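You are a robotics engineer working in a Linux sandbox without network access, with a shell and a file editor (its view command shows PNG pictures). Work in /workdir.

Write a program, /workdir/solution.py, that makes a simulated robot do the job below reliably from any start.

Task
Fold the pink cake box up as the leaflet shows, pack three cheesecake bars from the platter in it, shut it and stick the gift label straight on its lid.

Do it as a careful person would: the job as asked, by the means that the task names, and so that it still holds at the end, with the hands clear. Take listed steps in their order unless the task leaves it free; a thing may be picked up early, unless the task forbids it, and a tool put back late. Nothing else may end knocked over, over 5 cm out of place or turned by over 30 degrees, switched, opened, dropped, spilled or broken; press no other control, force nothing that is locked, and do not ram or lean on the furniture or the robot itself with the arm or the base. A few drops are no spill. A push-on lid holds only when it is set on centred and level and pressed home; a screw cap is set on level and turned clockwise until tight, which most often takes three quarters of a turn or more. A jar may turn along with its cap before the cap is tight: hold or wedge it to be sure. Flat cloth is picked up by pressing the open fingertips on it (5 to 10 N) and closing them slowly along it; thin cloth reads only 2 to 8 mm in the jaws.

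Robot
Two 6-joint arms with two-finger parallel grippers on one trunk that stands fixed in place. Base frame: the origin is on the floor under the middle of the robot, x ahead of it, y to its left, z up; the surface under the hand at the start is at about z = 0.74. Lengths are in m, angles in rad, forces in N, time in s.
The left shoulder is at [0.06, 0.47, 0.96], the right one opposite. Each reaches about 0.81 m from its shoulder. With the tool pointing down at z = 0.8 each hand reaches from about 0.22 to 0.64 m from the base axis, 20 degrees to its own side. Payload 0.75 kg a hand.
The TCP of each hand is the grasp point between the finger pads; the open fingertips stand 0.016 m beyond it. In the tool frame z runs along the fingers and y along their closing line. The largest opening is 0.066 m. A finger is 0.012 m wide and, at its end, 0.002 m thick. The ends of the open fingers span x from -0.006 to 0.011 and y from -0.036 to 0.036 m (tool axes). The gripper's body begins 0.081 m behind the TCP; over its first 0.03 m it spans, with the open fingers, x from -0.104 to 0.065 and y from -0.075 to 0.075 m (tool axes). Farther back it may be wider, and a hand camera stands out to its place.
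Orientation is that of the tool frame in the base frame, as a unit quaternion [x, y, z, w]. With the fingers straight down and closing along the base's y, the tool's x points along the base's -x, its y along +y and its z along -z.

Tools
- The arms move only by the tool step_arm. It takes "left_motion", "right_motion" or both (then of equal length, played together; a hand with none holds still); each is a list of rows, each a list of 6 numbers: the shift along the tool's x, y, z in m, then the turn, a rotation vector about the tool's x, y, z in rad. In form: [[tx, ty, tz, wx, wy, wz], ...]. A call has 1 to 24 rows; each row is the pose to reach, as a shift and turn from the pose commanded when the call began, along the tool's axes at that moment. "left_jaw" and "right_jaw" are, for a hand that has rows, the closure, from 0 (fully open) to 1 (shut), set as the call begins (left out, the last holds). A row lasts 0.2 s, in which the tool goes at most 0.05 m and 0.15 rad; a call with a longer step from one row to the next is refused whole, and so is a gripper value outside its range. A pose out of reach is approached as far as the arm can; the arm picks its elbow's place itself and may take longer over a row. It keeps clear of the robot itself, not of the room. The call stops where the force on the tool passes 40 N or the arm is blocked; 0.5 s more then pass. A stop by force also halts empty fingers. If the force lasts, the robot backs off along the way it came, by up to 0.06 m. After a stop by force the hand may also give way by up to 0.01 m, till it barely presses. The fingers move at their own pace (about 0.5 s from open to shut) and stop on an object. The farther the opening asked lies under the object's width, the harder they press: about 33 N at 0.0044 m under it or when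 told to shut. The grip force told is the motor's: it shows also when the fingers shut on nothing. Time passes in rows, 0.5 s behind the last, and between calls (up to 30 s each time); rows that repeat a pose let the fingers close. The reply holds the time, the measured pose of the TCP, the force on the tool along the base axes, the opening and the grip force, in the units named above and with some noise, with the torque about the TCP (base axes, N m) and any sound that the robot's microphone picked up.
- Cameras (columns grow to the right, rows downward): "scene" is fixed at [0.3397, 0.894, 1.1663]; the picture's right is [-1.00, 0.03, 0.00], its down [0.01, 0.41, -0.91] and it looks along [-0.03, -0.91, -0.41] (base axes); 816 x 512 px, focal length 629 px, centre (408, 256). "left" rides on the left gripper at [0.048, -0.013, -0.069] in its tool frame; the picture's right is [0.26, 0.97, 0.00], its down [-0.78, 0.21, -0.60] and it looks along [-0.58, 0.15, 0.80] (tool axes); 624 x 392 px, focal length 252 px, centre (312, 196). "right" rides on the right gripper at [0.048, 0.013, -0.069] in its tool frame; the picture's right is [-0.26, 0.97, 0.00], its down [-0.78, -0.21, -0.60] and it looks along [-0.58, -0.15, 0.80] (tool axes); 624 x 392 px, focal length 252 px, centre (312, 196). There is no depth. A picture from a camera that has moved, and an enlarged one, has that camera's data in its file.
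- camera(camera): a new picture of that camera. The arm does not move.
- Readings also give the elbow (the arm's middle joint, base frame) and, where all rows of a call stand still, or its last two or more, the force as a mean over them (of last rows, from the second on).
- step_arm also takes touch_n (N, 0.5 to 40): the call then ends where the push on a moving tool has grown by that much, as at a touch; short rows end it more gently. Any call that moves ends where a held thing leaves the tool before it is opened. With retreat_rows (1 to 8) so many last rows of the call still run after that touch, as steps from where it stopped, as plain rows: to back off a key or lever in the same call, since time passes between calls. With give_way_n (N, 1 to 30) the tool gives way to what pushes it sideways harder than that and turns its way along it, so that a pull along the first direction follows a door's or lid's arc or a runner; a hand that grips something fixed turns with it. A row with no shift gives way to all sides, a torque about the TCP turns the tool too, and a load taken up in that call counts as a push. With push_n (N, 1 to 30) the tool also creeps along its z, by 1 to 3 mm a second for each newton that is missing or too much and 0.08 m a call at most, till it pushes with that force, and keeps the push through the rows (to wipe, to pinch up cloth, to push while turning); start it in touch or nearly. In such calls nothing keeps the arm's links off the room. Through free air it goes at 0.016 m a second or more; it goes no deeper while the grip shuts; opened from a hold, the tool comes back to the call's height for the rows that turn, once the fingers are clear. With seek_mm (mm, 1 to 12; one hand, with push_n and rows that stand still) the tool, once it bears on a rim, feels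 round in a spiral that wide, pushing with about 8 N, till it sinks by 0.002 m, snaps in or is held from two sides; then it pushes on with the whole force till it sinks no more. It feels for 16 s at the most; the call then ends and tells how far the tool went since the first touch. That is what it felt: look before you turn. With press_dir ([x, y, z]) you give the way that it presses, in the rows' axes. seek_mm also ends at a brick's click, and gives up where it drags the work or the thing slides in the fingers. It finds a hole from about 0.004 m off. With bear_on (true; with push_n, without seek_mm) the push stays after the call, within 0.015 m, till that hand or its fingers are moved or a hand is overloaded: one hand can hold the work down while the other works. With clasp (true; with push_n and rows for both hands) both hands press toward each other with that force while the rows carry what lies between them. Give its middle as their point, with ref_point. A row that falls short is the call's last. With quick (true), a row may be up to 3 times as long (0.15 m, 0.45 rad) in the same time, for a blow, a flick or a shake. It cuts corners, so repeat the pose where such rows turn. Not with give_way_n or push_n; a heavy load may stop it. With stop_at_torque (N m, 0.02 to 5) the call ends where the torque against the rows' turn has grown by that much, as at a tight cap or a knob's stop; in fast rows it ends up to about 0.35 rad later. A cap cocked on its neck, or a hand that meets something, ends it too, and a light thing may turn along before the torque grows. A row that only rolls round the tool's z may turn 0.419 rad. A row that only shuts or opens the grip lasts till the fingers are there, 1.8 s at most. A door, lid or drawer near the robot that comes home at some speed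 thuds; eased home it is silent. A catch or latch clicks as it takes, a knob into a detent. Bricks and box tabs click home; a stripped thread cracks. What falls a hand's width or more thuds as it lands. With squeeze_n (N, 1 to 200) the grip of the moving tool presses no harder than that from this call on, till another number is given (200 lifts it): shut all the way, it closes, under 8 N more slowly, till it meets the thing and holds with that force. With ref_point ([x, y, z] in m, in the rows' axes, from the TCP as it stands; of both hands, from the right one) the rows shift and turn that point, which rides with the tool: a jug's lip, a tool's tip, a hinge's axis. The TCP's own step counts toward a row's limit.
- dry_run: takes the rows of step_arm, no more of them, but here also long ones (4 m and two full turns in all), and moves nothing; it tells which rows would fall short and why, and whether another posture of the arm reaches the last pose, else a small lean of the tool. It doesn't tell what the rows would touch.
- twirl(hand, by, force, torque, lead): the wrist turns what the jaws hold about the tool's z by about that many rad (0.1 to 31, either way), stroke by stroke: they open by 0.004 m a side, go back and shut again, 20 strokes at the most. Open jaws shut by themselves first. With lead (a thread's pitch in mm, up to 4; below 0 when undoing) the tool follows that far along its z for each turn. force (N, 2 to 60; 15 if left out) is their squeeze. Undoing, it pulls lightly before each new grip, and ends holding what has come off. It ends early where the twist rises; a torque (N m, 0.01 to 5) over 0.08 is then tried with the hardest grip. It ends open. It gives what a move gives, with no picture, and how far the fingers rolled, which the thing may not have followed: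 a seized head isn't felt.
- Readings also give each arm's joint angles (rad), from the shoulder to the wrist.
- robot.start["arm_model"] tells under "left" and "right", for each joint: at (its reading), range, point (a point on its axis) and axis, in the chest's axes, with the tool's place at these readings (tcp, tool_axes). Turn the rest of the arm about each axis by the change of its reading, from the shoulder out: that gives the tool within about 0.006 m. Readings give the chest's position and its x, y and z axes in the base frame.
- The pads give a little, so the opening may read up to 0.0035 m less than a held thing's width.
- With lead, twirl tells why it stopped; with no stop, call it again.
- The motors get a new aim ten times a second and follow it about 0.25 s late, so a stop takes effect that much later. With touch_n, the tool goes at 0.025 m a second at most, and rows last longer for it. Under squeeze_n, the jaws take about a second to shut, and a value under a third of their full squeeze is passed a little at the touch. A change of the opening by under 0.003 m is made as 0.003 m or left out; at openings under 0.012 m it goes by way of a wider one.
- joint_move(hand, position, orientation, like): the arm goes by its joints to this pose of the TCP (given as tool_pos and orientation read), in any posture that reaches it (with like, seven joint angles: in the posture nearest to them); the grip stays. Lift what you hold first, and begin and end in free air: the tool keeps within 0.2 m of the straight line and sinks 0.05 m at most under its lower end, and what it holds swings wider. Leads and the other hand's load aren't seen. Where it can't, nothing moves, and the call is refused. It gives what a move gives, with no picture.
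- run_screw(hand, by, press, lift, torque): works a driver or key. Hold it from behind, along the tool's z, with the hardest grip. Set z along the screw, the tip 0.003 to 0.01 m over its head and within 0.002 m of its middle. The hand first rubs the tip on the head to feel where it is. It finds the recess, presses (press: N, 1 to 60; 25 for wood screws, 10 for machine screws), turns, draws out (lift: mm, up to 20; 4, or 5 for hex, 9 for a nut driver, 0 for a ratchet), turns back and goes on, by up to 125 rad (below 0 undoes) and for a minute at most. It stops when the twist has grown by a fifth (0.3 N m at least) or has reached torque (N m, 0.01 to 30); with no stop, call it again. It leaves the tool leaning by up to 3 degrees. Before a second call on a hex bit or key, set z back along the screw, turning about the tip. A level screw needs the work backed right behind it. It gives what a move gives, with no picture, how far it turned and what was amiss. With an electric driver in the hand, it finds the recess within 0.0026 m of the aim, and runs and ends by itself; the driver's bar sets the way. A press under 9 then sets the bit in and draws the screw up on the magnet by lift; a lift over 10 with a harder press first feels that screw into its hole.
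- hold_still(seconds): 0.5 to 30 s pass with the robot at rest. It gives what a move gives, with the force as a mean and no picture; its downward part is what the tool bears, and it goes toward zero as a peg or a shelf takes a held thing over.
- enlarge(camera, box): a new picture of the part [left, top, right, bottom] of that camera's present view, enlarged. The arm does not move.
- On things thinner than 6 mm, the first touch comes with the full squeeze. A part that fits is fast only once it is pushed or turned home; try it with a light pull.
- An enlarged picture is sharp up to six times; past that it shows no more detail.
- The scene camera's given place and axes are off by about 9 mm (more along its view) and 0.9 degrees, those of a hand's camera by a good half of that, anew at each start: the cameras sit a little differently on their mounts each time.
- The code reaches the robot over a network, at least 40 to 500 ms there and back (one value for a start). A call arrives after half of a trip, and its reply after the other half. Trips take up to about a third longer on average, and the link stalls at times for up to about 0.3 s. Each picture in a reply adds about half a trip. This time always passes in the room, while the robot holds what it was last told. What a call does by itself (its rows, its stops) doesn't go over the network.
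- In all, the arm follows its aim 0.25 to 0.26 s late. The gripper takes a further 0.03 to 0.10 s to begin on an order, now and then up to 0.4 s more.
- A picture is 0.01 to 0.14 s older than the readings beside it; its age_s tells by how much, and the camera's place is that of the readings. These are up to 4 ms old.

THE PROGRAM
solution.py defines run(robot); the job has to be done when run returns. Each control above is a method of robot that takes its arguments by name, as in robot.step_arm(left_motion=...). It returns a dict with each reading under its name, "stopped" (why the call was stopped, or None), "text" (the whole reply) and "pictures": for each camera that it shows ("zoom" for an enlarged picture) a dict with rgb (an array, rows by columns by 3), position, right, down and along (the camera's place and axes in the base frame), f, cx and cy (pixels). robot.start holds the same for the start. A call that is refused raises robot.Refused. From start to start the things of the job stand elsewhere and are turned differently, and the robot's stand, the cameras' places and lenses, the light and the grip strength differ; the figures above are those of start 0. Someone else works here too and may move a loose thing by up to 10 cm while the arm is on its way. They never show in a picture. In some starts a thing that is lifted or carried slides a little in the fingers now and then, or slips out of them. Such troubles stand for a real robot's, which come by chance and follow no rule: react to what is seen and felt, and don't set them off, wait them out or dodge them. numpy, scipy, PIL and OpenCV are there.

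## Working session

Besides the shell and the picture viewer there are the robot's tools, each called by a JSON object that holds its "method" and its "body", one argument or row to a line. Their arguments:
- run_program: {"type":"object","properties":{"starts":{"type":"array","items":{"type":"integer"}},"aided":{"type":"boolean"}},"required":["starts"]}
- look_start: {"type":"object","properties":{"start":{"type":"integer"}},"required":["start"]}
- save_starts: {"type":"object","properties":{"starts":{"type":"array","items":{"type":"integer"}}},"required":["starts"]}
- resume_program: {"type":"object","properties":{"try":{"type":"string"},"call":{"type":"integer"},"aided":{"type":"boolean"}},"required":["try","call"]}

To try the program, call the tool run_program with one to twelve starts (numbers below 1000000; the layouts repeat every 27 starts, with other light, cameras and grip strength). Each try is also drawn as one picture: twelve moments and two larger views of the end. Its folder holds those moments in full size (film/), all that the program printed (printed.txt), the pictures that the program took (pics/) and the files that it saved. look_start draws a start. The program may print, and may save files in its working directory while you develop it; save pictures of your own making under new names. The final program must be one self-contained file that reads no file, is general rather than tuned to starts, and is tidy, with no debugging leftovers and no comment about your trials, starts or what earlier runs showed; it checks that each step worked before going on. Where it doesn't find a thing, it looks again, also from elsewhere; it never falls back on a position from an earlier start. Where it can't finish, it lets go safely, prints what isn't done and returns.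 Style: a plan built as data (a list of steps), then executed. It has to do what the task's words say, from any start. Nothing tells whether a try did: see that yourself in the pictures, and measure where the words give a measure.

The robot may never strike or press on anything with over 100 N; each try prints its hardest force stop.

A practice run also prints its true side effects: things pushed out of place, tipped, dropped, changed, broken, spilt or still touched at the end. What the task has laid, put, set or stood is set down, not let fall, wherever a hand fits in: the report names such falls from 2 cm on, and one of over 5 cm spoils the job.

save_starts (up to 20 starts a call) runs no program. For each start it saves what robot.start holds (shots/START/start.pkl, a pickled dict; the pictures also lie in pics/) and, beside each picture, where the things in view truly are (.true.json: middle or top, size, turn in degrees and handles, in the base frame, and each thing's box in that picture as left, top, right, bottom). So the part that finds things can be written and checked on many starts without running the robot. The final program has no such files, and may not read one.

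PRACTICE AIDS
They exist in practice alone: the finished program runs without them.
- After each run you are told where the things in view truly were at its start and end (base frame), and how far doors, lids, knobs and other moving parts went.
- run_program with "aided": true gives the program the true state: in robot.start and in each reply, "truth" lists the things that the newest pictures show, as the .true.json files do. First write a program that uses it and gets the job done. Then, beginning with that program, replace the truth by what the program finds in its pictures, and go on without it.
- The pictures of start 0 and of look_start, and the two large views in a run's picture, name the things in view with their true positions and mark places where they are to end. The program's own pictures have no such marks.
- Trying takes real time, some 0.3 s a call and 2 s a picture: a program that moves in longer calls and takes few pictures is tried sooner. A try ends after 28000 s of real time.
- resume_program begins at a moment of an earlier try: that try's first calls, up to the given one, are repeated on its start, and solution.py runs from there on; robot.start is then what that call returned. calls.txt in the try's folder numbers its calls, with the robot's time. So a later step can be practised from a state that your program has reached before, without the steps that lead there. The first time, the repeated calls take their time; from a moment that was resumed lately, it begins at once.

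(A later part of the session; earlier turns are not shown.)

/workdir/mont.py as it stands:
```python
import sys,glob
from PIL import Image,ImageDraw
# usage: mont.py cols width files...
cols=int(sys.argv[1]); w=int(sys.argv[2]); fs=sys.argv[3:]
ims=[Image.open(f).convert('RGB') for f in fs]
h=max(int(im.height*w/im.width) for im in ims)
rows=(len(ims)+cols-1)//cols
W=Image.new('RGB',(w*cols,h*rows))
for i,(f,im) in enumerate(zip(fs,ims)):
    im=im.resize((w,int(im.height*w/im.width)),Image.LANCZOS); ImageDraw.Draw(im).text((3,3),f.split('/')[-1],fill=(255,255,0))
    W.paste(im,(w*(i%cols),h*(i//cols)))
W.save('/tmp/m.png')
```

```bash
cd /workdir; grep -n "def pack" -A75 src/h_job.py | head -150; grep -n "def make_way" -A25 src/h_job.py; cat src/b_arm.py
```

```text
261:    def pack(self, x):
262-        """Take the nearest bar by its sides and set it down in the box."""
263-        bot, left = self.bot, self.bot.left
264-        leaning = axes((0, sind(10), -cosd(10)), (0, 1, 0))
265-        grip = lambda bar, z: bar @ pose([0, -8 * MM, TABLE + z * MM - bar[2, 3]], leaning) @ pose(-TIP)
266-        inside = lambda x, y, z: grip(self.box.frame @ pose(np.array([x, y, 0]) * MM), 10 + z)
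267-        check_hold = lambda: self.check_jaws(left, BAR[1] - 6, BAR[1] + 6)
268-
269-        def awkwardness(bar):
270-            q, miss = left.chain.posture(grip(bar, 15))
271-            return 1000 * miss + 9 * (abs(q[5]) > 2.7) + q[5]
272-
273-        if x == 0:
274-            self.make_way()
275-        bar = min(self.seek_bars(self.box, 3 - self.bars_packed()), key=lambda bar: norm(bar[:2, 3] - self.box.place[:2]))
276-        bot.swing(left, grip(min((bar @ flat(0, 0, 0, yaw) for yaw in (90, -90)), key=awkwardness), 100), jaw=66)
277-        bot.settle(left, raised(left.goal, -10))
278-        bar = self.find_again(left, BAR_PATTERN, bar, 'bar')
279-        bar = min((bar @ flat(0, 0, 0, yaw) for yaw in (90, -90)), key=lambda bar: norm(grip(bar, 90) - left.goal))
280-        bot.settle(left, grip(bar, 50))
281-        bot.go(left, grip(bar, 15), step=0.015)
282-        bot.go(left, *[left.goal] * 4, jaw=0, squeeze_n=4.5)
283-        try:
284-            check_hold()
285-            bot.go(left, grip(bar, 30), step=0.008)
286-            check_hold()
287-            beside = self.box.frame @ pose([-0.27, -0.01, 0])
288-            roll = np.degrees(left.chain.posture(inside(-270, -10, 45))[0][5] - left.q[5])
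289-            sweep = roll + wrap(yaw_of(beside) - yaw_of(bar) - roll)
290-            bot.go(left, grip(bar, 55), step=0.015)
291-            bot.go(left, *[grip(flat(*blend(bar, beside, t)[:3, 3], yaw_of(bar) + t * sweep), 55)
292-                           for t in np.linspace(0, 1, 7)[1:]])
293-            check_hold()
294-            bot.go(left, inside(-170, -10, 80), step=0.02)
295-            if self.has_moved(left):
296-                self.look(sides=(1,))
297-            bot.settle(left, inside(x, 2, 80), step=0.02)
298-            bot.settle(left, inside(x, 3, 35), step=0.015)
299-            bot.go(left, inside(x, 3, 1), step=0.008)
300-        except (Trouble, bot.api.Refused):
301-            if left.width > 0.02:
302-                bot.go(left, raised(left.goal, 12 - (left.tip[2] - TABLE) / MM), step=0.008, touch_n=8)
303-            raise
304-        bot.go(left, left.goal, left.goal, jaw=46, squeeze_n=200)
305-        bot.go(left, inside(x, 3, 30), inside(x, -5, 90), inside(-120, -30, 110), step=0.015)
306-
307-    def find_again(self, arm, pattern, frame, name):
308-        """A thing's frame as the hand that is about to take it sees it."""
309-        for found in find(self.view(arm.name), pattern._replace(least=0.55), frame, 25, range(-10, 11, 5)):
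310-            return found
311-        raise Trouble(f'the {name} has been moved')
312-
313-    def make_way(self):
314-        """Open the jaws between two bars to slide them apart."""
315-        bot, left = self.bot, self.bot.left
316-        between = self.on(1, (0, -1, 12), (0, -13))
317-        self.hover(left, raised(between, 18), 100)
318-        bot.go(left, between, step=0.008)
319-        for width in (15, 26, 36):
320-            bot.go(left, left.goal, left.goal, jaw=width)
321-        bot.go(left, raised(between, 85), self.on(1, (-120, -35, 120), (0, -10)))
322-
323-    def fold_tuck(self):
324-        bot, (left, right) = self.bot, self.bot.arms
325-        tuck = lambda angle: self.flap(1, 'tuck', {'tuck': angle}, 60, 264, 20)
326-        start = self.box.angles['tuck']
327-        self.hold(left, self.handle(-1), 22)
328-        bot.swing(right, drawn_back(tuck(start), 90), True, jaw=40)
329-        bot.settle(right, drawn_back(tuck(start), 50))
330-        bot.go(right, tuck(start), step=0.015)
331-        self.pinch(right)
332-        bot.go(right, *map(tuck, np.linspace(start, 120, 9)))
333-        bot.go(right, tuck(100), tuck(80), tuck(72))
334-        bot.go(right, right.goal, jaw=30)
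335-        bot.go(right, drawn_back(tuck(72), 90))
336-        self.park(1)
313:    def make_way(self):
314-        """Open the jaws between two bars to slide them apart."""
315-        bot, left = self.bot, self.bot.left
316-        between = self.on(1, (0, -1, 12), (0, -13))
317-        self.hover(left, raised(between, 18), 100)
318-        bot.go(left, between, step=0.008)
319-        for width in (15, 26, 36):
320-            bot.go(left, left.goal, left.goal, jaw=width)
321-        bot.go(left, raised(between, 85), self.on(1, (-120, -35, 120), (0, -10)))
322-
323-    def fold_tuck(self):
324-        bot, (left, right) = self.bot, self.bot.arms
325-        tuck = lambda angle: self.flap(1, 'tuck', {'tuck': angle}, 60, 264, 20)
326-        start = self.box.angles['tuck']
327-        self.hold(left, self.handle(-1), 22)
328-        bot.swing(right, drawn_back(tuck(start), 90), True, jaw=40)
329-        bot.settle(right, drawn_back(tuck(start), 50))
330-        bot.go(right, tuck(start), step=0.015)
331-        self.pinch(right)
332-        bot.go(right, *map(tuck, np.linspace(start, 120, 9)))
333-        bot.go(right, tuck(100), tuck(80), tuck(72))
334-        bot.go(right, right.goal, jaw=30)
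335-        bot.go(right, drawn_back(tuck(72), 90))
336-        self.park(1)
337-        self.let_go(left, 40)
338-


TIP = np.array([0.004, 0.0, 0.016])                  # middle of the fingertips, tool frame
STIFFNESS = np.array([80, 250, 220, 70, 103, 12.0])  # of the joints, N m / rad
DEAD_BAND = np.radians([0.3, 0.62, 0.4, 0.12, 0.1, 0.3])
SAG = np.radians([0, 1.8, 1.5, 0, 0, 0])             # per metre of lever


class Trouble(Exception):
    """A step did not go as it should."""


class Arm:
    """One arm. `offset` corrects its joint readings and `lift` its height; `push` is a force that it is to exert."""

    def __init__(self, name, start):
        self.name = name
        chest = pose(start['chest position'], np.array(start['chest axes']).T)
        self.chain = Chain(start['arm_model'][name], chest)
        self.offset, self.bias, self.heading = np.zeros(6), np.zeros(6), np.zeros(6)
        self.read(start)
        self.lift, self.command, self.anchored = 0, self.raw, False
        self.rest()

    def read(self, reply):
        get = lambda key: np.array(reply[f'{self.name}_{key}'])
        self.raw = pose(get('tool_pos'), Rotation.from_quat(get('orientation')).as_matrix())
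        self.q = get('joint angles')[JOINTS]
        J, lever = self.levers(self.q)
        torques = J.T @ np.r_[get('ft_force'), get('ft_torque')]
        trust = 1 / (STIFFNESS * DEAD_BAND + 0.1)
        self.force = np.linalg.lstsq(lever.T * trust[:, None], torques * trust, rcond=None)[0]
        self.width = float(get('gripper_width'))

    def levers(self, q):
        """Jacobians of the tool and of the fingertips."""
        T, J = self.chain.forward(q)
        return J, J[:3] + np.cross(J[3:].T, T[:3, :3] @ TIP).T

    def rest(self):
        """Take the place where the arm stands as its goal."""
        self.goal, self.q_goal = self.pose, self.q
        self.push = self.pushed = np.zeros(3)

    @property
    def pose(self):
        return pose(UP * self.lift) @ self.chain.fk(self.q + self.offset) @ inv(self.chain.fk(self.q)) @ self.raw

    @property
    def tip(self):
        return apply(self.pose, TIP)

    def within_reach(self, path):
        """As much of a path as the joints allow with some play left."""
        q = self.q_goal + self.offset
        for count, T in enumerate(path):
            q, miss = self.chain.ik(T, q)
            if count and (miss > MM or np.abs(self.chain.range.T - q + self.offset).min() < 0.04):
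                return path[:count]
        return path

    def lead(self, path):
        """Commands that lead the soft joints along a path of true poses."""
        q, heading, commands = self.q_goal, self.heading, []
        for T, push in zip(path, np.linspace(self.pushed, self.push, len(path) + 1)[1:]):
            true, miss = self.chain.ik(pose(-UP * self.lift) @ T, q + self.offset)
            if miss > 0.004:
                raise Trouble(f'the {self.name} arm cannot reach {T[:3, 3].round(3)}')
            heading = np.clip(heading + (true - self.offset - q) / np.radians(0.15), -1, 1)
            q = true - self.offset
            J, lever = self.levers(q)
            ahead = heading * DEAD_BAND + SAG * J[2] + lever.T @ push / STIFFNESS
            commands.append(self.chain.fk(q + ahead + self.bias))
        return commands, q, heading


def subdivide(paths, step, angle):
    """Cut paths of equal length into common short rows; their first poses are left out."""
    rows = {arm: [] for arm in paths}
    for legs in zip(*(zip(path, path[1:]) for path in paths.values())):
        size = max(max(norm(B[:3, 3] - A[:3, 3]) / step, norm(turn_of(A[:3, :3].T @ B[:3, :3])) / angle)
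                   for A, B in legs)
        count = max(1, int(np.ceil(size - 1e-6)))
        for arm, (A, B) in zip(paths, legs):
            rows[arm] += [blend(A, B, (i + 1) / count) for i in range(count)]
    return rows


class Robot:
    """Both arms, moved in true poses."""

    def __init__(self, api):
        self.api = api
        self.left, self.right = Arm('left', api.start), Arm('right', api.start)
        self.arms = (self.left, self.right)
        self.heard, self.rested = '', True

    def note(self, reply):
        for arm in self.arms:
            arm.read(reply)
        self.heard += ' '.join(line for line in reply['text'].split('\n') if line.startswith('heard'))
        self.rested = False
        return reply

    def aim(self, arm, T, q):
        """Go to a pose by the joints, which also makes it the robot's commanded pose."""
        self.note(self.api.joint_move(hand=arm.name, position=T[:3, 3].tolist(), like=np.insert(q, 2, 0).tolist(),
                                      orientation=Rotation.from_matrix(T[:3, :3]).as_quat().tolist()))
        arm.command, arm.anchored = T, True

    def anchor(self, arm):
        """Make the commanded pose known, by one that leaves the arm where it stands."""
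        try:
            self.aim(arm, pose(UP * 5 * MM) @ arm.raw, arm.q)
        except self.api.Refused:
            arm.command, arm.anchored = arm.raw, False

    def wait(self, seconds):
        self.note(self.api.hold_still(seconds=seconds))
        self.rested = True

    def play(self, rows, jaws, options):
        """Send one call of rows; tell how many of them were played and what stopped them."""
        call = dict(options)
        for arm in rows:
            steps = [inv(arm.command) @ T for T in rows[arm]]
            call[arm.name + '_motion'] = [np.r_[T[:3, 3], turn_of(T[:3, :3])].tolist() for T in steps]
            if arm in jaws:
                call[arm.name + '_jaw'] = float(np.clip(1 - jaws[arm] / 66, 0, 1))
        reply = self.note(self.api.step_arm(**call))
        stop = reply['stopped'] or ('out of reach' if 'out of reach' in reply['text'] else None)
        for arm in rows:
            arm.command = rows[arm][-1]
            if stop:
                self.anchor(arm)
        for arm in self.arms:
            if reply['stopped'] and arm not in rows:  # a stop also takes back the command of the idle arm
                former = arm.command
                self.anchor(arm)
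                self.play(subdivide({arm: [arm.command, former]}, 0.048, 0.145), {}, {})
        return stop

    def move(self, paths, jaws={}, step=0.03, learn=False, **options):
        """Play paths of equal length together, in rows of at most `step` metres."""
        paths = subdivide({arm: [arm.goal, *path] for arm, path in paths.items()}, step, 0.13)
        plans = {arm: arm.lead(path) for arm, path in paths.items()}
        rest, slips = {arm: plans[arm][0] for arm in paths}, 0
        while any(rest.values()):
            rows = subdivide({arm: [arm.command, *rest[arm]] for arm in paths}, 0.048, 0.145)
            stop = self.play({arm: rows[arm][:24] for arm in rows}, jaws, options)
            done = 24
            if stop and 'left the tool' in stop and slips < 4:
                done, slips = int(re.search(r'row (\d+)', stop).group(1)) - 1, slips + 1
            elif stop:
                for arm in rows:
                    arm.rest()
                raise Trouble(f'a move fell short: {stop}')
            rest = {arm: rows[arm][done:] for arm in rows}
        for arm, (_, q, heading) in plans.items():
            arm.goal, arm.q_goal, arm.heading, arm.pushed = paths[arm][-1], q, heading, arm.push
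            if learn:
                arm.bias += 0.7 * np.clip(q - arm.q, -0.02, 0.02)

    def go(self, arm, *path, jaw=None, push=None, **options):
        """Move one arm; `jaw` is the opening in mm, `push` the force to build up on the way."""
        if push is not None:
            arm.push = push * np.ones(3)
        self.move({arm: list(path)}, {} if jaw is None else {arm: jaw}, **options)

    def settle(self, arm, *path, **options):
        """Move through free air and take up what the arm falls short by."""
        self.go(arm, *path, learn=True, **options)
        for _ in range(2):
            if norm(arm.tip - apply(arm.goal, TIP)) > 1.5 * MM:
                self.go(arm, arm.goal, learn=True)

    def insist(self, arm, *path, along, most=8, within=1.0, **options):
        """Move against a spring, and push as hard as it takes to get there in one direction."""
        self.go(arm, *path, **options)
        for _ in range(3):
            short = (apply(arm.goal, TIP) - arm.tip) @ along
            if abs(short) < within * MM:
                break
            give = ((along @ arm.levers(arm.q)[1]) ** 2 / STIFFNESS).sum()
            force = arm.push @ along
            self.go(arm, arm.goal, push=arm.push + along * (np.clip(force + 0.8 * short / give, -most, most) - force))

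    def swing(self, arm, goal, flipped=False, jaw=None):
        """Go straight to a pose, with any large turn of the wrist made at the higher end, as its ranges allow."""
        q, miss = arm.chain.posture(goal, flipped)
        if miss > 0.004:
            raise Trouble(f'the {arm.name} arm cannot reach {goal[:3, 3].round(3)}')
        if not arm.anchored:
            self.anchor(arm)
        here, start, end = arm.q_goal + arm.offset, arm.goal[:3, 3], goal[:3, 3]
        high = start if start[2] > end[2] else end
        if here[4] * q[4] < 0:
            self.go(arm, arm.goal, *map(arm.chain.fk, arm.chain.stages(start, here, high, here)), step=0.04)
            for stage in arm.chain.stages(high, here, high, q):
                self.aim(arm, arm.chain.fk(stage - arm.offset), stage - arm.offset)
                arm.rest()
            legs = [(high, q, end, q)]
        elif np.abs(q - here)[3:].max() > 0.9:
            legs = [(start, here, high, here), (high, here, high, q), (high, q, end, q)]
        else:
            legs = [(start, here, end, q)]
        path = [arm.chain.fk(stage) for leg in legs for stage in arm.chain.stages(*leg)]
        self.go(arm, *path[:-1], goal, jaw=jaw, step=0.04)
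```

```bash
cd /workdir; for s in 217 239; do echo == $s; ls runs/104_start$s; wc -l runs/104_start$s/calls.txt; tail -45 runs/104_start$s/calls.txt | cut -c1-260; done
```

```text
== 217
calls.txt
film
film.png
pics
printed.txt
solution.py
836 runs/104_start217/calls.txt
792 1478.2 s step_arm
793 1479.8 s hold_still
794 1480.0 s camera
795 1480.5 s camera
796 1483.5 s step_arm
797 1484.5 s step_arm
798 1485.7 s step_arm
799 1487.3 s step_arm
800 1489.1 s step_arm
801 1490.3 s step_arm
802 1494.8 s step_arm
803 1498.5 s step_arm
804 1499.9 s hold_still
805 1500.2 s camera
806 1500.6 s camera
807 1501.1 s camera
808 1505.8 s step_arm
809 1507.3 s hold_still
810 1507.6 s camera
811 1508.0 s camera
812 1509.4 s step_arm
813 1510.4 s step_arm
814 1511.4 s step_arm
815 1513.1 s step_arm
816 1514.5 s step_arm
817 1515.9 s step_arm
818 1517.4 s step_arm
819 1519.8 s step_arm
820 1523.9 s step_arm
821 1525.4 s hold_still
822 1525.6 s camera
823 1530.0 s step_arm
824 1531.0 s step_arm
825 1532.7 s hold_still
826 1533.0 s camera
827 1534.3 s joint_move
828 1535.7 s step_arm
829 1536.8 s joint_move
830 1537.8 s step_arm
831 1541.3 s step_arm
832 1542.3 s joint_move
833 1543.3 s joint_move
834 1544.2 s step_arm
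835 1545.2 s joint_move
836 1546.3 s joint_move
== 239
calls.txt
film
film.png
pics
printed.txt
solution.py
1025 runs/104_start239/calls.txt
981 1600.8 s step_arm
982 1601.7 s joint_move
983 1602.6 s step_arm
984 1608.2 s step_arm
985 1609.0 s step_arm
986 1610.3 s hold_still
987 1610.4 s camera
988 1610.6 s camera
989 1610.8 s camera
990 1614.9 s step_arm
991 1616.3 s hold_still
992 1616.4 s camera
993 1616.5 s camera
994 1617.7 s step_arm
995 1618.5 s step_arm
996 1619.5 s step_arm
997 1621.1 s step_arm
998 1622.3 s step_arm
999 1623.6 s step_arm
1000 1624.6 s step_arm
1001 1626.8 s step_arm
1002 1630.5 s step_arm
1003 1631.8 s hold_still
1004 1632.0 s camera
1005 1638.4 s step_arm
1006 1639.2 s step_arm
1007 1640.1 s step_arm
1008 1641.4 s hold_still
1009 1641.5 s camera
1010 1642.8 s step_arm
1011 1643.7 s joint_move
1012 1644.5 s joint_move
1013 1645.7 s step_arm
1014 1647.4 s step_arm
1015 1648.2 s step_arm
1016 1649.1 s joint_move
1017 1649.9 s step_arm
1018 1655.5 s step_arm
1019 1656.3 s step_arm
1020 1657.6 s hold_still
1021 1657.7 s camera
1022 1657.9 s camera
1023 1658.1 s camera
1024 1659.3 s joint_move
1025 1660.2 s joint_move
```

View /workdir/runs/104_start239/film.png

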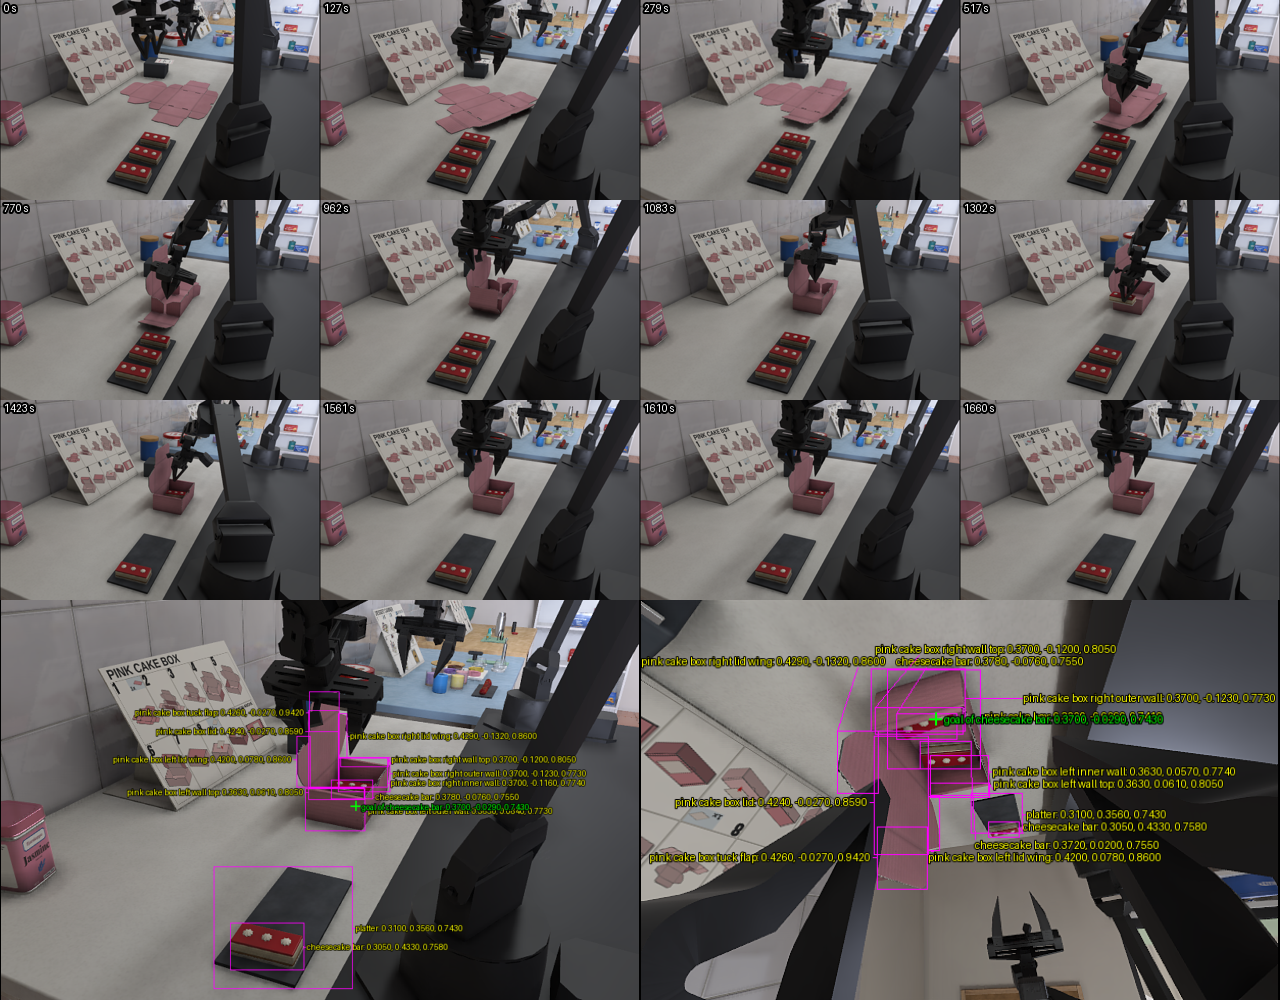

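View /workdir/runs/104_start217/film.png

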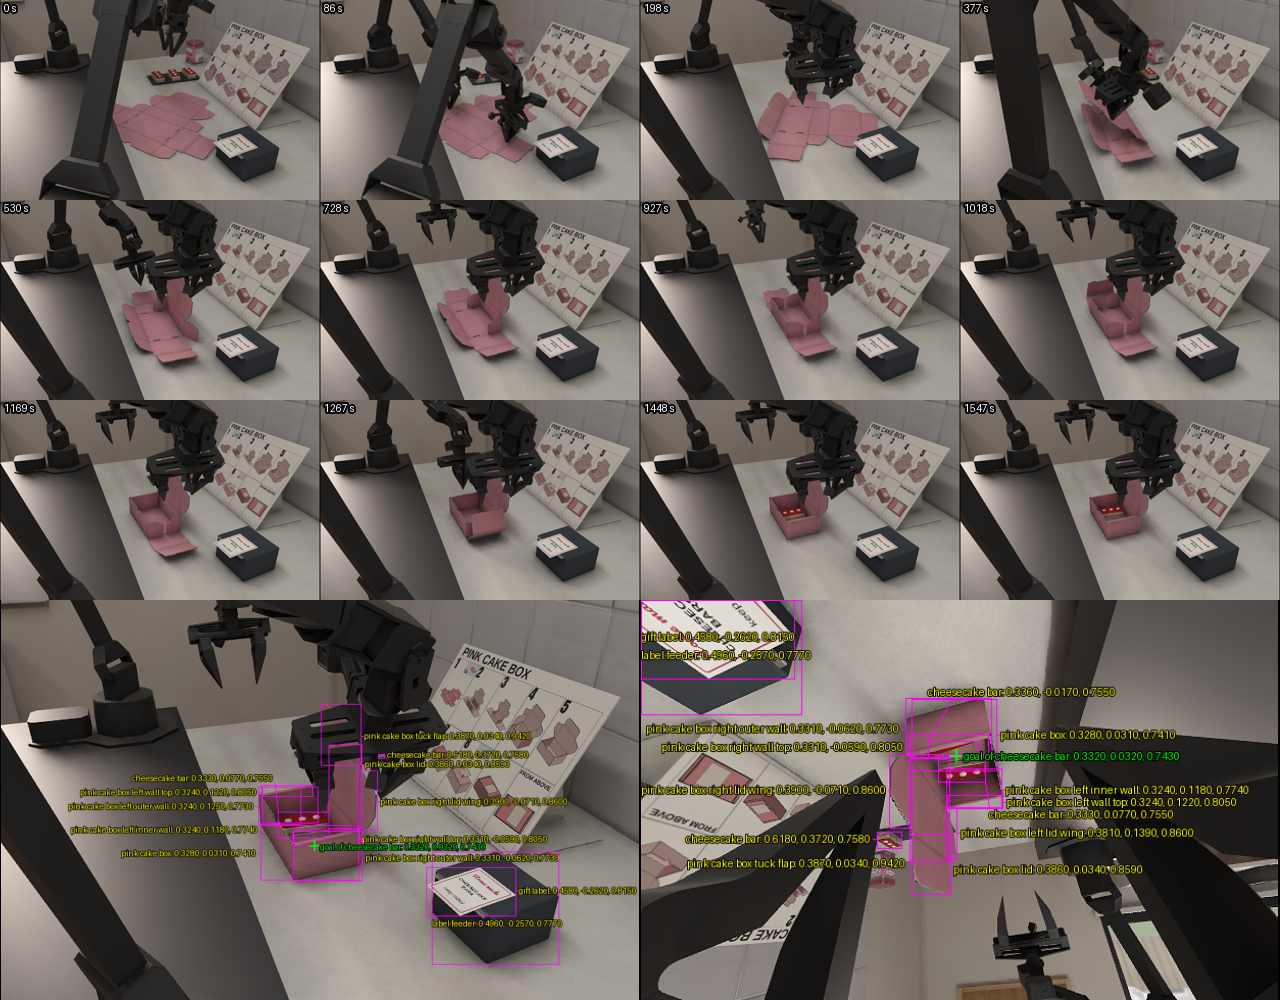

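```bash
cd /workdir; cat src/a_kin.py; ls runs/104_start239/pics | tail -20;  ls runs/104_start217/pics | tail -20; ls shots
```

```text
"""Fold the pink cake box, pack three cheesecake bars in it, shut it and stick the gift label on its lid.

The steps are listed in PLAN at the end. A model of the blank, with an angle for each crease, is fitted to the
pictures after every step; it places the hands and tells whether the step has worked.
"""
import re
from collections import namedtuple
from contextlib import suppress

import cv2
import numpy as np
from scipy.ndimage import gaussian_filter1d, maximum_filter, minimum_filter
from scipy.spatial.transform import Rotation

MM = 0.001
UP = np.array([0.0, 0.0, 1.0])
inv = np.linalg.inv
norm = np.linalg.norm


def unit(v):
    return np.asarray(v, float) / norm(v)


def turn(vector):
    """Rotation matrix of a rotation vector."""
    return cv2.Rodrigues(np.asarray(vector, float))[0]


def turn_of(R):
    """Rotation vector of a rotation matrix."""
    return Rotation.from_matrix(R).as_rotvec()


def pose(p=(0, 0, 0), R=np.eye(3)):
    T = np.eye(4)
    T[:3, :3], T[:3, 3] = R, p
    return T


def apply(T, points):
    return np.asarray(points, float) @ T[:3, :3].T + T[:3, 3]


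def about(point, axis, degrees):
    """The motion that turns about a line."""
    R = turn(np.asarray(axis, float) * np.radians(degrees))
    return pose(np.asarray(point, float) - R @ point, R)


def blend(A, B, t):
    R = A[:3, :3] @ turn(t * turn_of(A[:3, :3].T @ B[:3, :3]))
    return pose(A[:3, 3] + t * (B[:3, 3] - A[:3, 3]), R)


def axes(z, x):
    """Right-handed axes with this z and an x as near as can be to the given one."""
    z = unit(z)
    x = unit(np.asarray(x, float) - z * np.dot(x, z))
    return np.column_stack([x, np.cross(z, x), z])


def cosd(a):
    return np.cos(np.radians(a))


def sind(a):
    return np.sin(np.radians(a))


def wrap(degrees, period=360):
    return (degrees + period / 2) % period - period / 2


JOINTS = [0, 1, 3, 4, 5, 6]


class Chain:
    """Kinematics of one arm."""

    def __init__(self, model, chest):
        self.at = np.array(model['at'])[JOINTS]
        self.range = np.array(model['range'])[JOINTS]
        self.points = apply(chest, np.array(model['point'])[JOINTS])
        self.axes = np.array([unit(chest[:3, :3] @ model['axis'][j]) for j in JOINTS])
        R = Rotation.from_matrix(np.array(model['tool_axes']).T).as_matrix()
        self.tool = chest @ pose(model['tcp'], R)

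    def forward(self, q):
        """Tool pose and Jacobian."""
        T, points, lines = np.eye(4), [], []
        for p, a, angle in zip(self.points, self.axes, q - self.at):
            points.append(apply(T, p))
            lines.append(T[:3, :3] @ a)
            R = turn(a * angle)
            T = T @ pose(p - R @ p, R)
        T = T @ self.tool
        lines = np.array(lines)
        return T, np.vstack([np.cross(lines, T[:3, 3] - points).T, lines.T])

    def fk(self, q):
        return self.forward(q)[0]

    def ik(self, goal, q, free=False):
        """Joint angles near q for a pose, and by how much they miss it."""
        for _ in range(40):
            T, J = self.forward(q)
            miss = np.r_[goal[:3, 3] - T[:3, 3], turn_of(goal[:3, :3] @ T[:3, :3].T)]
            if np.abs(miss).max() < 1e-5:
                break
            step = np.linalg.solve(J.T @ J + 1e-5 * np.eye(6), J.T @ miss)
            q = q + step * min(1, 0.4 / np.abs(step).max())
            q = q if free else np.clip(q, *self.range.T)
        return q, norm(miss[:3]) + 0.1 * norm(miss[3:])

    def place(self, point, q):
        """The same wrist angles, with the first three joints set to bring the tool to a point."""
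        for _ in range(12):
            T, J = self.forward(q)
            A = J[:3, :3]
            q = q + np.r_[np.linalg.solve(A.T @ A + 1e-3 * np.eye(3), A.T @ (point - T[:3, 3])), 0, 0, 0]
        return np.clip(q, *self.range.T)

    def stages(self, start, q_start, end, q_end):
        """Joint angles that take the tool along a line while the wrist goes evenly from one posture to another."""
        count = int(np.ceil(max(norm(end - start) / 0.08, np.abs(q_end - q_start)[3:].max() / 0.5) - 1e-6))
        return [self.place(start + t * (end - start), q_start + t * (q_end - q_start)) for t in np.linspace(0, 1, count + 1)[1:]]

    def posture(self, goal, flipped=False):
        """Joint angles for a pose with the elbow up and the wrist bent down, or else turned over."""
        out = goal[:3, 3] - 0.2 * goal[:3, 2] - self.points[1]
        q = np.array([np.arctan2(out[1], out[0]) * self.axes[0, 2], 0.4, 1.2, 0, 1.4, 0])
        T, J = self.forward(q)
        level = turn(np.cross(goal[:3, 2], T[:3, 2])) @ goal[:3, 0]
        q[5] = np.arctan2(level @ T[:3, 1], level @ T[:3, 0]) * (J[3:, 5] @ T[:3, 2])
        q = self.ik(goal, q, free=True)[0]
        if flipped and np.sin(q[4]) > 0:
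            q[3:] = q[3] + np.pi, -q[4], q[5] + np.pi
        return self.ik(goal, np.clip(wrap(q, 2 * np.pi), *self.range.T))
961_scene.json
961_scene.png
962_left.json
962_left.png
963_right.json
963_right.png
966_left.json
966_left.png
967_scene.json
967_scene.png
978_left.json
978_left.png
984_left.json
984_left.png
996_scene.json
996_scene.png
997_left.json
997_left.png
998_right.json
998_right.png
830_left.json
830_left.png
841_left.json
841_left.png
842_scene.json
842_scene.png
852_scene.json
852_scene.png
853_left.json
853_left.png
854_right.json
854_right.png
857_left.json
857_left.png
858_scene.json
858_scene.png
869_left.json
869_left.png
873_left.json
873_left.png
0
1
10
11
12
13
2
28
3
4
5
6
7
8
9
```

```bash
cd /workdir; cat /tmp/reach3.py | head -30; cat lay.py | head -40; cat runs/104_start239/pics/984_left.json; cat runs/104_start217/pics/873_left.json; python3 mont.py 2 620 runs/104_start239/pics/978_left.png runs/104_start239/pics/984_left.png runs/104_start217/pics/869_left.png runs/104_start217/pics/873_left.png; cat src/dev.py | head -120; cat mk.sh devcfg.py
```

```text
import pickle,sys,os
sys.path.insert(0,'/workdir'); os.chdir('/tmp')
from solution import *
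import glob
class A: pass
api=A(); api.start=pickle.load(open(sorted(glob.glob('/workdir/shots/*/start.pkl'))[0],'rb'))
job=Job(api); arm=job.bot.left
for yaw,X in ((-88,.372),(-95,.365),(-105,.355),(-115,.34),(-124,.325),(-124,.35)):
  for Y in (-0.02,0,0.015,0.035,0.06):
    job.box=Box(X,Y,yaw)
    upright=job.on(1,(-58,-56.5,CARD),(0,0),(1,0)); out=job.way(0,-1); axis=np.cross(out,UP)
    def tipped(pivot,angle,width):
        R=turn(axis*np.radians(angle))@upright[:3,:3]
        return straddle(pose(pivot-R@TIP,R),out,width+2)
    foot=apply(upright,TIP)
    q,m=arm.chain.posture(raised(tipped(foot,-2,66),60)); q,m=arm.chain.ik(tipped(foot,-2,66),q); row=[f'x={tipped(foot,-2,66)[0,3]:.3f} y={tipped(foot,-2,66)[1,3]:.3f}']
    for a in (0,20,30,40,50):
        q,m=arm.chain.ik(tipped(foot,a,60),q); mar=np.abs(arm.chain.range.T-q).min(0)
        row.append('%.0f/%d:%.2f'%(m*1000,mar.argmin(),mar.min()))
    print(yaw,X,Y,' '.join(row),q.round(2))
for foot,bars in (((0.671,0,6),[(0.424,0.437,1),(0.422,0.36,-3),(0.421,0.281,2)]),):
    r=Room(); r.note_leaflet(flat(foot[0],foot[1],TABLE,foot[2])); r.note_bars([flat(x,y,0.77,a) for x,y,a in bars])
    b=Box(0.317,-0.057,-68.5)
    for lowy in (0.035,0.015,0,-0.02):
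        need=FRONT_FREE._replace(low=(0.32,lowy,-124)); g=r.station(b,need)
        print(lowy,g,r.clearance(placed(bulk(b),g[None])),r.clearance(placed(np.array(need.hands)*MM,g[None])))
import json,glob,sys,pickle
for s in sorted(int(p.split('/')[1]) for p in glob.glob('shots/*')):
    T={}
    bars=[]
    for c in ['scene','left','right']:
        for t in json.load(open(f'shots/{s}/pics/000_{c}.true.json'))['things']:
            if t['name']=='cheesecake bar':
                if t['centre'] not in [b['centre'] for b in bars]: bars.append(t)
            else: T[t['name']]=t
    st=pickle.load(open(f'shots/{s}/start.pkl','rb'))
    def f(n):
        t=T.get(n)
        return '-' if t is None else f"{t['centre']} {t['yaw']:.0f}"
    print(s,'box',f('pink cake box'),T['pink cake box']['size'],'lab',f('gift label'),'plat',f('platter'),len(bars),bars[0]['size'],[round(b['yaw']) for b in bars], 'cam',st['pictures']['scene']['position'])
{"position": [0.3204, 0.448, 0.9219], "right": [0.3845, -0.9195, 0.0818], "down": [-0.8482, -0.317, 0.4243], "along": [-0.3642, -0.2324, -0.9019], "f": 252.4, "cx": 312.0, "cy": 196.0, "age_s": 0.025}{"position": [0.6122, 0.3926, 0.9271], "right": [0.9491, 0.3126, -0.0395], "down": [0.2989, -0.8532, 0.4275], "along": [0.1, -0.4176, -0.9031], "f": 252.4, "cx": 312.0, "cy": 196.0, "age_s": 0.089}
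# ---------------- dev harness
import pickle, os, glob, sys, time, traceback
np.set_printoptions(suppress=True, legacy='1.25', linewidth=200)
exec(open('/workdir/devcfg.py').read())
TR = {}; THINGS = {}; N = [0]; LOG = open('log.txt', 'w', buffering=1)
def log(*a): print(*a, file=LOG)
def both(*a): print(*a)
def tname(n): return n[14:].replace(' wall top', ' top').replace(' wall', '').replace(' lid wing', ' wing').replace(' flap', '')
def soak(r):
    t = r.get('truth')
    if t is None: return
    t = t['things'] if isinstance(t, dict) else t
    THINGS['bars'] = [x for x in t if x['name'] == 'cheesecake bar'] or THINGS.get('bars')
    for x in t:
        THINGS[x['name']] = x
        if 'now' in x and x['name'].startswith('pink'): TR[tname(x['name'])] = x['now']
def where():
    f = sys._getframe(2); names = []
    while f and len(names) < 2:
        if f.f_code.co_name not in ('go', 'swing', 'settle', 'move', 'insist', 'aim', 'anchor', 'play', 'wait', '<lambda>', '<listcomp>', 'view', 'g'): names.append(f'{f.f_code.co_name}:{f.f_lineno}')
        f = f.f_back
    return '<'.join(names)
class Proxy:
    def __init__(s, r): s._r = r; s.start = r.start; s.Refused = r.Refused; soak(r.start); s.job = None; s.time = 0; s.pending = None
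    def __getattr__(s, k):
        f = getattr(s._r, k)
        def g(**kw):
            N[0] += 1; r = f(**kw); soak(r); s.__dict__['last'] = r
            if 'time_s' in r: s.__dict__['time'] = r['time_s']
            m = [l[:200] for l in r.get('text', '').split('\n') if l.strip() and not re.match('(left_|right_|chest |time_s|truth|picture|Picture|scene|left:|right:|left joints allow|right joints allow)', l)]
            j = s.job; o = ''
            if j and j.box and k in ('step_arm', 'hold_still'):
                for a in j.bot.arms:
                    if a.name + '_motion' in kw or k == 'hold_still' and a.push.any():
                        a.read(r); o += f' {a.name[0].upper()}{j.where(a).round(1)} F{(a.force @ j.box.frame[:3, :3]).round().astype(int)} w{a.width / MM:.1f}'
            log(f'  {N[0]} {k[:4]} {where()}{o}', *(m[:3] if k != 'camera' else [kw['camera']]))
            if PEEK and k in ('step_arm', 'hold_still') and any(p in where() for p in PEEK):
                N[0] += 1; soak(s._r.camera(camera='scene')); log('      ', state(1))
            return r
        return g
SHORT = lambda k: ''.join(w[0] for w in k.split()).upper() if k != 'lid' else 'lid'
def state(d=0):
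    b = THINGS.get('pink cake box')
    return ' '.join(f'{SHORT(k)}={TR[k]:.{d}f}' for k in CREASES if abs(TR.get(k, 0)) > 1.5) + (f" | {b['centre'][0]:.3f} {b['centre'][1]:.3f} {b['yaw']:.0f} tilt {b['tilt']}" if b else '')
def versus(box):
    b = THINGS.get('pink cake box')
    if not b: return ' '.join(f'{SHORT(k)}={v:.0f}' for k, v in box.angles.items() if abs(v) > 4) + f' | {box.place.round(3)}'
    d = (box.place - [*b['centre'][:2], b['yaw']]) * [1000, 1000, 1]; d[2] = wrap(d[2])
    return f'err {d.round(1)} ' + ' '.join(f'{SHORT(k)}{box.angles[k] - TR[k]:+.0f}' for k in CREASES if k in TR and abs(box.angles[k] - TR[k]) > 4)
LAST = {}
_measure = measure
def measure(*a, **k):
    r = _measure(*a, **k); LAST.setdefault('m', []).append('%.0f/%.2f' % (r[0], r[2])); return r
def spy(cls, name, after):
    f = getattr(cls, name)
    def g(self, *a, **k):
        t = time.process_time()
        try: r = None; r = f(self, *a, **k); return r
        finally: after(self, r, time.process_time() - t, *a)
    setattr(cls, name, g)
def saw(job, r, t, *a):
    log(f'LOOK {N[0]} {" ".join(LAST.pop("m", []))} cpu {t:.1f}', versus(job.box), '||', state())
    pickle.dump((job.box.place, job.box.angles, job.folds, a, dict(TR), THINGS.get('pink cake box'), {n: (c.errors(), c.white) for n, c in job.cameras.items()}, [a.q for a in job.bot.arms]), open(f'look{N[0]:04d}.pkl', 'wb'))
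spy(Bench, 'look', saw)
spy(Bench, 'seek_label', lambda job, r, t: log('LABEL', r is not None and (r[:2, 3].round(3), round(yaw_of(r), 1)), [THINGS.get('gift label', {}).get(k) for k in ('centre', 'yaw')]))
spy(Bench, 'seek_bars', lambda job, r, t, *a: log('BARS', r and [(b[:2, 3].round(3), round(yaw_of(b))) for b in r], [(b['centre'], b['yaw']) for b in THINGS.get('bars') or []]))
def overlid(job, r, t, *a):
    l = THINGS.get('gift label', {}); b = THINGS.get('pink cake box', {})
    if l: log('LABELBOX', (apply(inv(job.box.frame), l['centre']) / MM).round(1), round(l['yaw'] - job.box.place[2], 1))
    log('OVERLID', r is not None and (r[:3, 3].round(4), round(yaw_of(r), 1)), [l.get(k) for k in ('centre', 'yaw', 'tilt')], 'box', job.box.place.round(4), b.get('centre'), b.get('yaw'))
spy(Job, 'label_over_lid', overlid)
spy(Job, 'find_again', lambda job, r, t, *a: log('AGAIN', r is not None and (r[:3, 3].round(4), round(yaw_of(r), 1)), a[2][:3, 3].round(4), round(yaw_of(a[2]), 1)))
spy(Bench, 'note_height', lambda job, r, t, *a: log('LIFT', a[0].name, round(a[0].lift / MM, 1)))
spy(Room, 'note_leaflet', lambda room, r, t, f: log('LEAFLET', f[0, 3].round(3), round(yaw_of(f))))
spy(Room, 'station', lambda room, r, t, *a: r is not None and log('STATION', a[0].place.round(3), '->', r.round(3)))
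spy(Room, 'grips', lambda room, r, t, *a: log('GRIPS', r[0][:, :2].round().tolist(), r[1], 'of', len(a[1])))
def key(r): return '/workdir/ck/%.2f_%.4f_%.4f.pkl' % (r['time_s'], r['left_tool_pos'][0], r['right_tool_pos'][0])
class Pick(pickle.Pickler):
    def persistent_id(s, o):
        if isinstance(o, Proxy): return 'api'
        if isinstance(o, View): return 'view'
        if isinstance(o, type) and globals().get(o.__name__) is o and o.__module__ == Job.__module__: return 'class ' + o.__name__
def checkpoint(job, i):
    api = job.bot.api; job.bot.wait(0.5)
    Pick(open(key(api.last), 'wb')).dump((i, N[0], job, THINGS, TR))
    log(f'== call {N[0]} t={api.time:.0f} next {i}:{PLAN[i].title if i < len(PLAN) else "end"} | {state()}')
_print = print
def print(*a, **k):
    _print(*a, **k)
    if 'file' not in k: _print('PRINT', *a, file=LOG)
def run(robot):
    try: run_(robot)
    except Exception: log(traceback.format_exc()); print('CRASH', traceback.format_exc().strip().split(chr(10))[-1])
def run_(robot):
    api = Proxy(robot); first = 0; t0 = time.time()
    if robot.start['time_s'] > 0.2:
        num = lambda f: np.array(list(map(float, os.path.basename(f)[:-4].split('_'))))
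        c = min(glob.glob('/workdir/ck/*.pkl'), key=lambda f: np.abs(num(f) - num(key(robot.start))) @ (1, 1000, 1000))
        class U(pickle.Unpickler):
            def persistent_load(s, k): return api if k == 'api' else None if k == 'view' else globals()[k[6:]]
        first, N[0], job, th, tr = U(open(c, 'rb')).load(); log('resume', c, key(robot.start))
        THINGS.update(th); TR.update(tr); soak(robot.start); api.job = job
        for a in job.bot.arms: a.read(robot.start); a.__dict__.setdefault('anchored', True)
        job.look(); exec(HOOK, globals(), {'job': job})
    else:
        job = api.job = Job(api)
    for i, step in enumerate(PLAN):
        if i < first: continue
        if i > first: checkpoint(job, i)
        if i >= STOP or time.time() - t0 > LIMIT:
            exec(globals().get('AFTER', ''), globals(), {'job': job}); break
        try: carry_out(job, step)
        except (Trouble, robot.Refused) as e: both('FAILED', i, step.title, e); job.withdraw(); break
    else: i = len(PLAN); checkpoint(job, i)
    both(f'END step {i} t={api.time:.0f} real {time.time() - t0:.0f} |', state())
_state = state
def state(d=0):
    l = THINGS.get('gift label')
    return _state(d) + (f" || label {l['centre']} {l['yaw']} {l['tilt']}" if d and l else '')
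cd /workdir && cat src/[a-i]_*.py > final.py && if [ "$1" = final ]; then cp final.py solution.py; else cat final.py src/dev.py > solution.py; fi && python3 -c "import solution"
STOP = 13; LIMIT = 2000; PEEK = []; HOOK = ''
```

View /tmp/m.png

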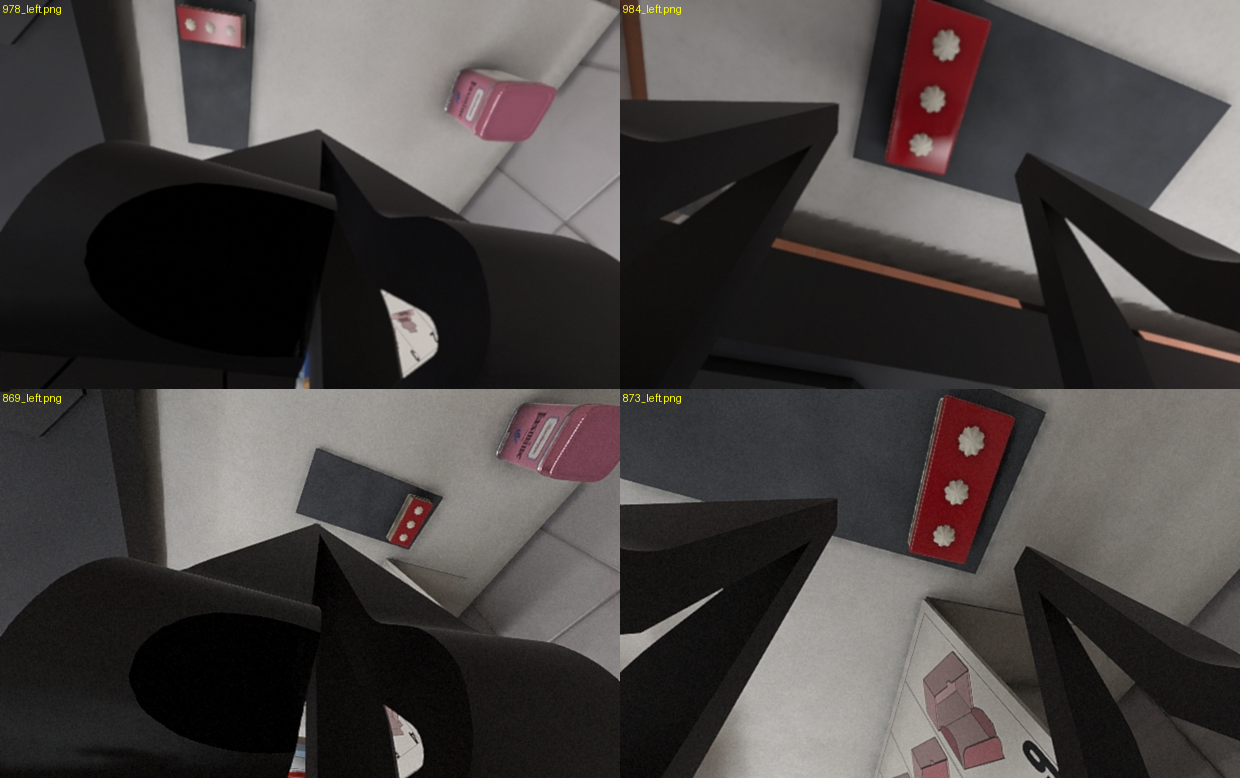

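{"method": "save_starts", "body": {
  "starts": [14,15,16,17,18,19,20,21,22,23,24,25,26]
}}

```text
shots/14: start.pkl, pics/000_scene.true.json, pics/000_right.true.json, pics/000_left.true.json
shots/15: start.pkl, pics/000_scene.true.json, pics/000_right.true.json, pics/000_left.true.json
shots/16: start.pkl, pics/000_scene.true.json, pics/000_right.true.json, pics/000_left.true.json
shots/17: start.pkl, pics/000_scene.true.json, pics/000_right.true.json, pics/000_left.true.json
shots/18: start.pkl, pics/000_scene.true.json, pics/000_right.true.json, pics/000_left.true.json
shots/19: start.pkl, pics/000_scene.true.json, pics/000_right.true.json, pics/000_left.true.json
shots/20: start.pkl, pics/000_scene.true.json, pics/000_right.true.json, pics/000_left.true.json
shots/21: start.pkl, pics/000_scene.true.json, pics/000_right.true.json, pics/000_left.true.json
shots/22: start.pkl, pics/000_scene.true.json, pics/000_right.true.json, pics/000_left.true.json
shots/23: start.pkl, pics/000_scene.true.json, pics/000_right.true.json, pics/000_left.true.json
shots/24: start.pkl, pics/000_scene.true.json, pics/000_right.true.json, pics/000_left.true.json
shots/25: start.pkl, pics/000_scene.true.json, pics/000_right.true.json, pics/000_left.true.json
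shots/26: start.pkl, pics/000_scene.true.json, pics/000_right.true.json, pics/000_left.true.json
```

```bash
cd /workdir; sed -n '/def stick_label/,$p' src/h_job.py; sed -n '/def bars_packed/,/^$/p' src/h_job.py; cat src/e_things.py | head -60
```

```text
    def stick_label(self):
        """Lay the label on the lid, far end first, hold it down while the right hand lets go, and dab it on."""
        bot, (left, right) = self.bot, self.bot.arms
        self.peel_label()
        if self.has_moved(left):
            self.look(sides=(-1,))
        self.checked = True
        goal = self.box.frame @ pose(np.array([20, 0, 66]) * MM)
        hanging = goal @ pose([0, -0.017, 0.06], turn([-np.radians(32), 0, 0])) @ pose([0, 0.031, 0])
        bot.swing(right, on_label(goal, -20, 120, 25))
        bot.settle(right, on_label(goal, -17, 60, 25))
        aim = goal @ inv(self.label_over_lid(LABEL_PATTERN, hanging))
        bot.settle(right, on_label(aim, -17, 55, 25))
        bot.go(right, on_label(aim, -17, 38, 25), on_label(aim, -22, 22, 28), on_label(aim, -25, 9, 35), step=0.004)
        self.hold(left, self.on(1, (15, 25, 68), (-30, 0), (-1, 0)), 10)
        bot.go(right, right.goal, right.goal, jaw=12)
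        bot.go(right, on_label(aim, -40, 6, 35), on_label(goal, -62, 6, 35), step=0.004, push=self.way(0, -3))
        bot.go(right, on_label(goal, -62, 60, 40), push=0)
        self.park(1)
        self.let_go(left, 12)
        for y in (37, 7, -7, -22, -37):
            spot = self.on(1, (20, y, 66), (-10, 0), (-1, 0))
            bot.go(left, raised(spot, 12), spot, step=0.008)
            bot.go(left, spot, push=-6 * UP)
            bot.go(left, raised(spot, 12), push=0)
        bot.go(left, raised(left.goal, 70))
        self.labelled = abs(yaw_of(self.label_over_lid(STUCK_PATTERN, goal))) < 10
    def bars_packed(self):
        """How many bars lie in the box, from the width of the red that the hands' cameras see there."""
        spots = apply(self.box.frame, plane(slice(-84, 85, 2), slice(-54, 55, 2), 28) * MM)
        red = np.max([sample(view.red, view.project(spots)) for view in self.views[1:]], axis=0)
        return round(2 * (red.mean(1) > 0.25).sum() / BAR[1])



BAR = np.array([86, 40, 25])  # mm
LABEL = np.array([70, 90])
BAR_TOP, FEEDER_TOP = 0.771, 0.815


def flat(x, y, z, yaw):
    return pose([x, y, z], turn(UP * np.radians(yaw)))


def yaw_of(T):
    return np.degrees(np.arctan2(T[1, 0], T[0, 0]))


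def plane(x, y, z):
    """A grid of level points, from two slices."""
    x, y = np.mgrid[x, y]
    return np.dstack([x, y, np.full(x.shape, z)])


def bar_print(x, y):
    """A red top with three dots of cream."""
    return (np.abs(x) < BAR[0] / 2) & (np.abs(y) < BAR[1] / 2) & (np.hypot(np.abs(np.abs(x) - 13.5) - 13.5, y) > 7.5)


def label_print(x, y):
    """A red border, and a red headline toward y."""
    border = np.abs(np.maximum(np.abs(x) - 31, np.abs(y) - 41)) < 1.5
    return 0.6 * border + ((np.abs(x) < 25) & (np.abs(y - 25) < 3.5))


def stuck_print(x, y):
    """The pink lid round the white label."""
    return (np.abs(x) > LABEL[0] / 2) | (np.abs(y) > LABEL[1] / 2)


# How red a thing is from point to point, half its size (mm), the blush that counts as red, the match that will do.
Pattern = namedtuple('Pattern', 'red half full least')
BAR_PATTERN = Pattern(bar_print, (48, 24), 0.25, 0.75)
LABEL_PATTERN = Pattern(label_print, (34, 44), 0.1, 0.72)
STUCK_PATTERN = Pattern(stuck_print, (46, 50), 0.2, 0.72)


def square(half, step):
    return plane(*[slice(-step * round(h / step), step * (round(h / step) + 0.5), step) for h in half], 0)


def peaks(view, pattern, centre, reach, yaws, step):
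    """The best matches of a pattern, with their frames, in the plane of a frame and within a reach (mm) of it."""
    x, y, _ = square(pattern.half, step).transpose(2, 0, 1)
    template = cv2.GaussianBlur(pattern.red(x, y).astype(np.float32), (0, 0), 1.5 / step)
    template = unit(template - template.mean())
    spots, image, found = square(np.add(pattern.half, reach), step), np.clip(view.blush / pattern.full, -0.2, 1), []
    mean = lambda values: cv2.blur(values, template.shape[::-1])
    for yaw in yaws:
        frame = centre @ flat(0, 0, 0, yaw)
        seen = sample(image, view.project(apply(frame, spots * MM)))
        score = cv2.filter2D(seen, -1, template) / np.sqrt((mean(seen ** 2) - mean(seen) ** 2 + 0.005) * template.size)
        score *= np.abs(spots).max(2) <= reach
```

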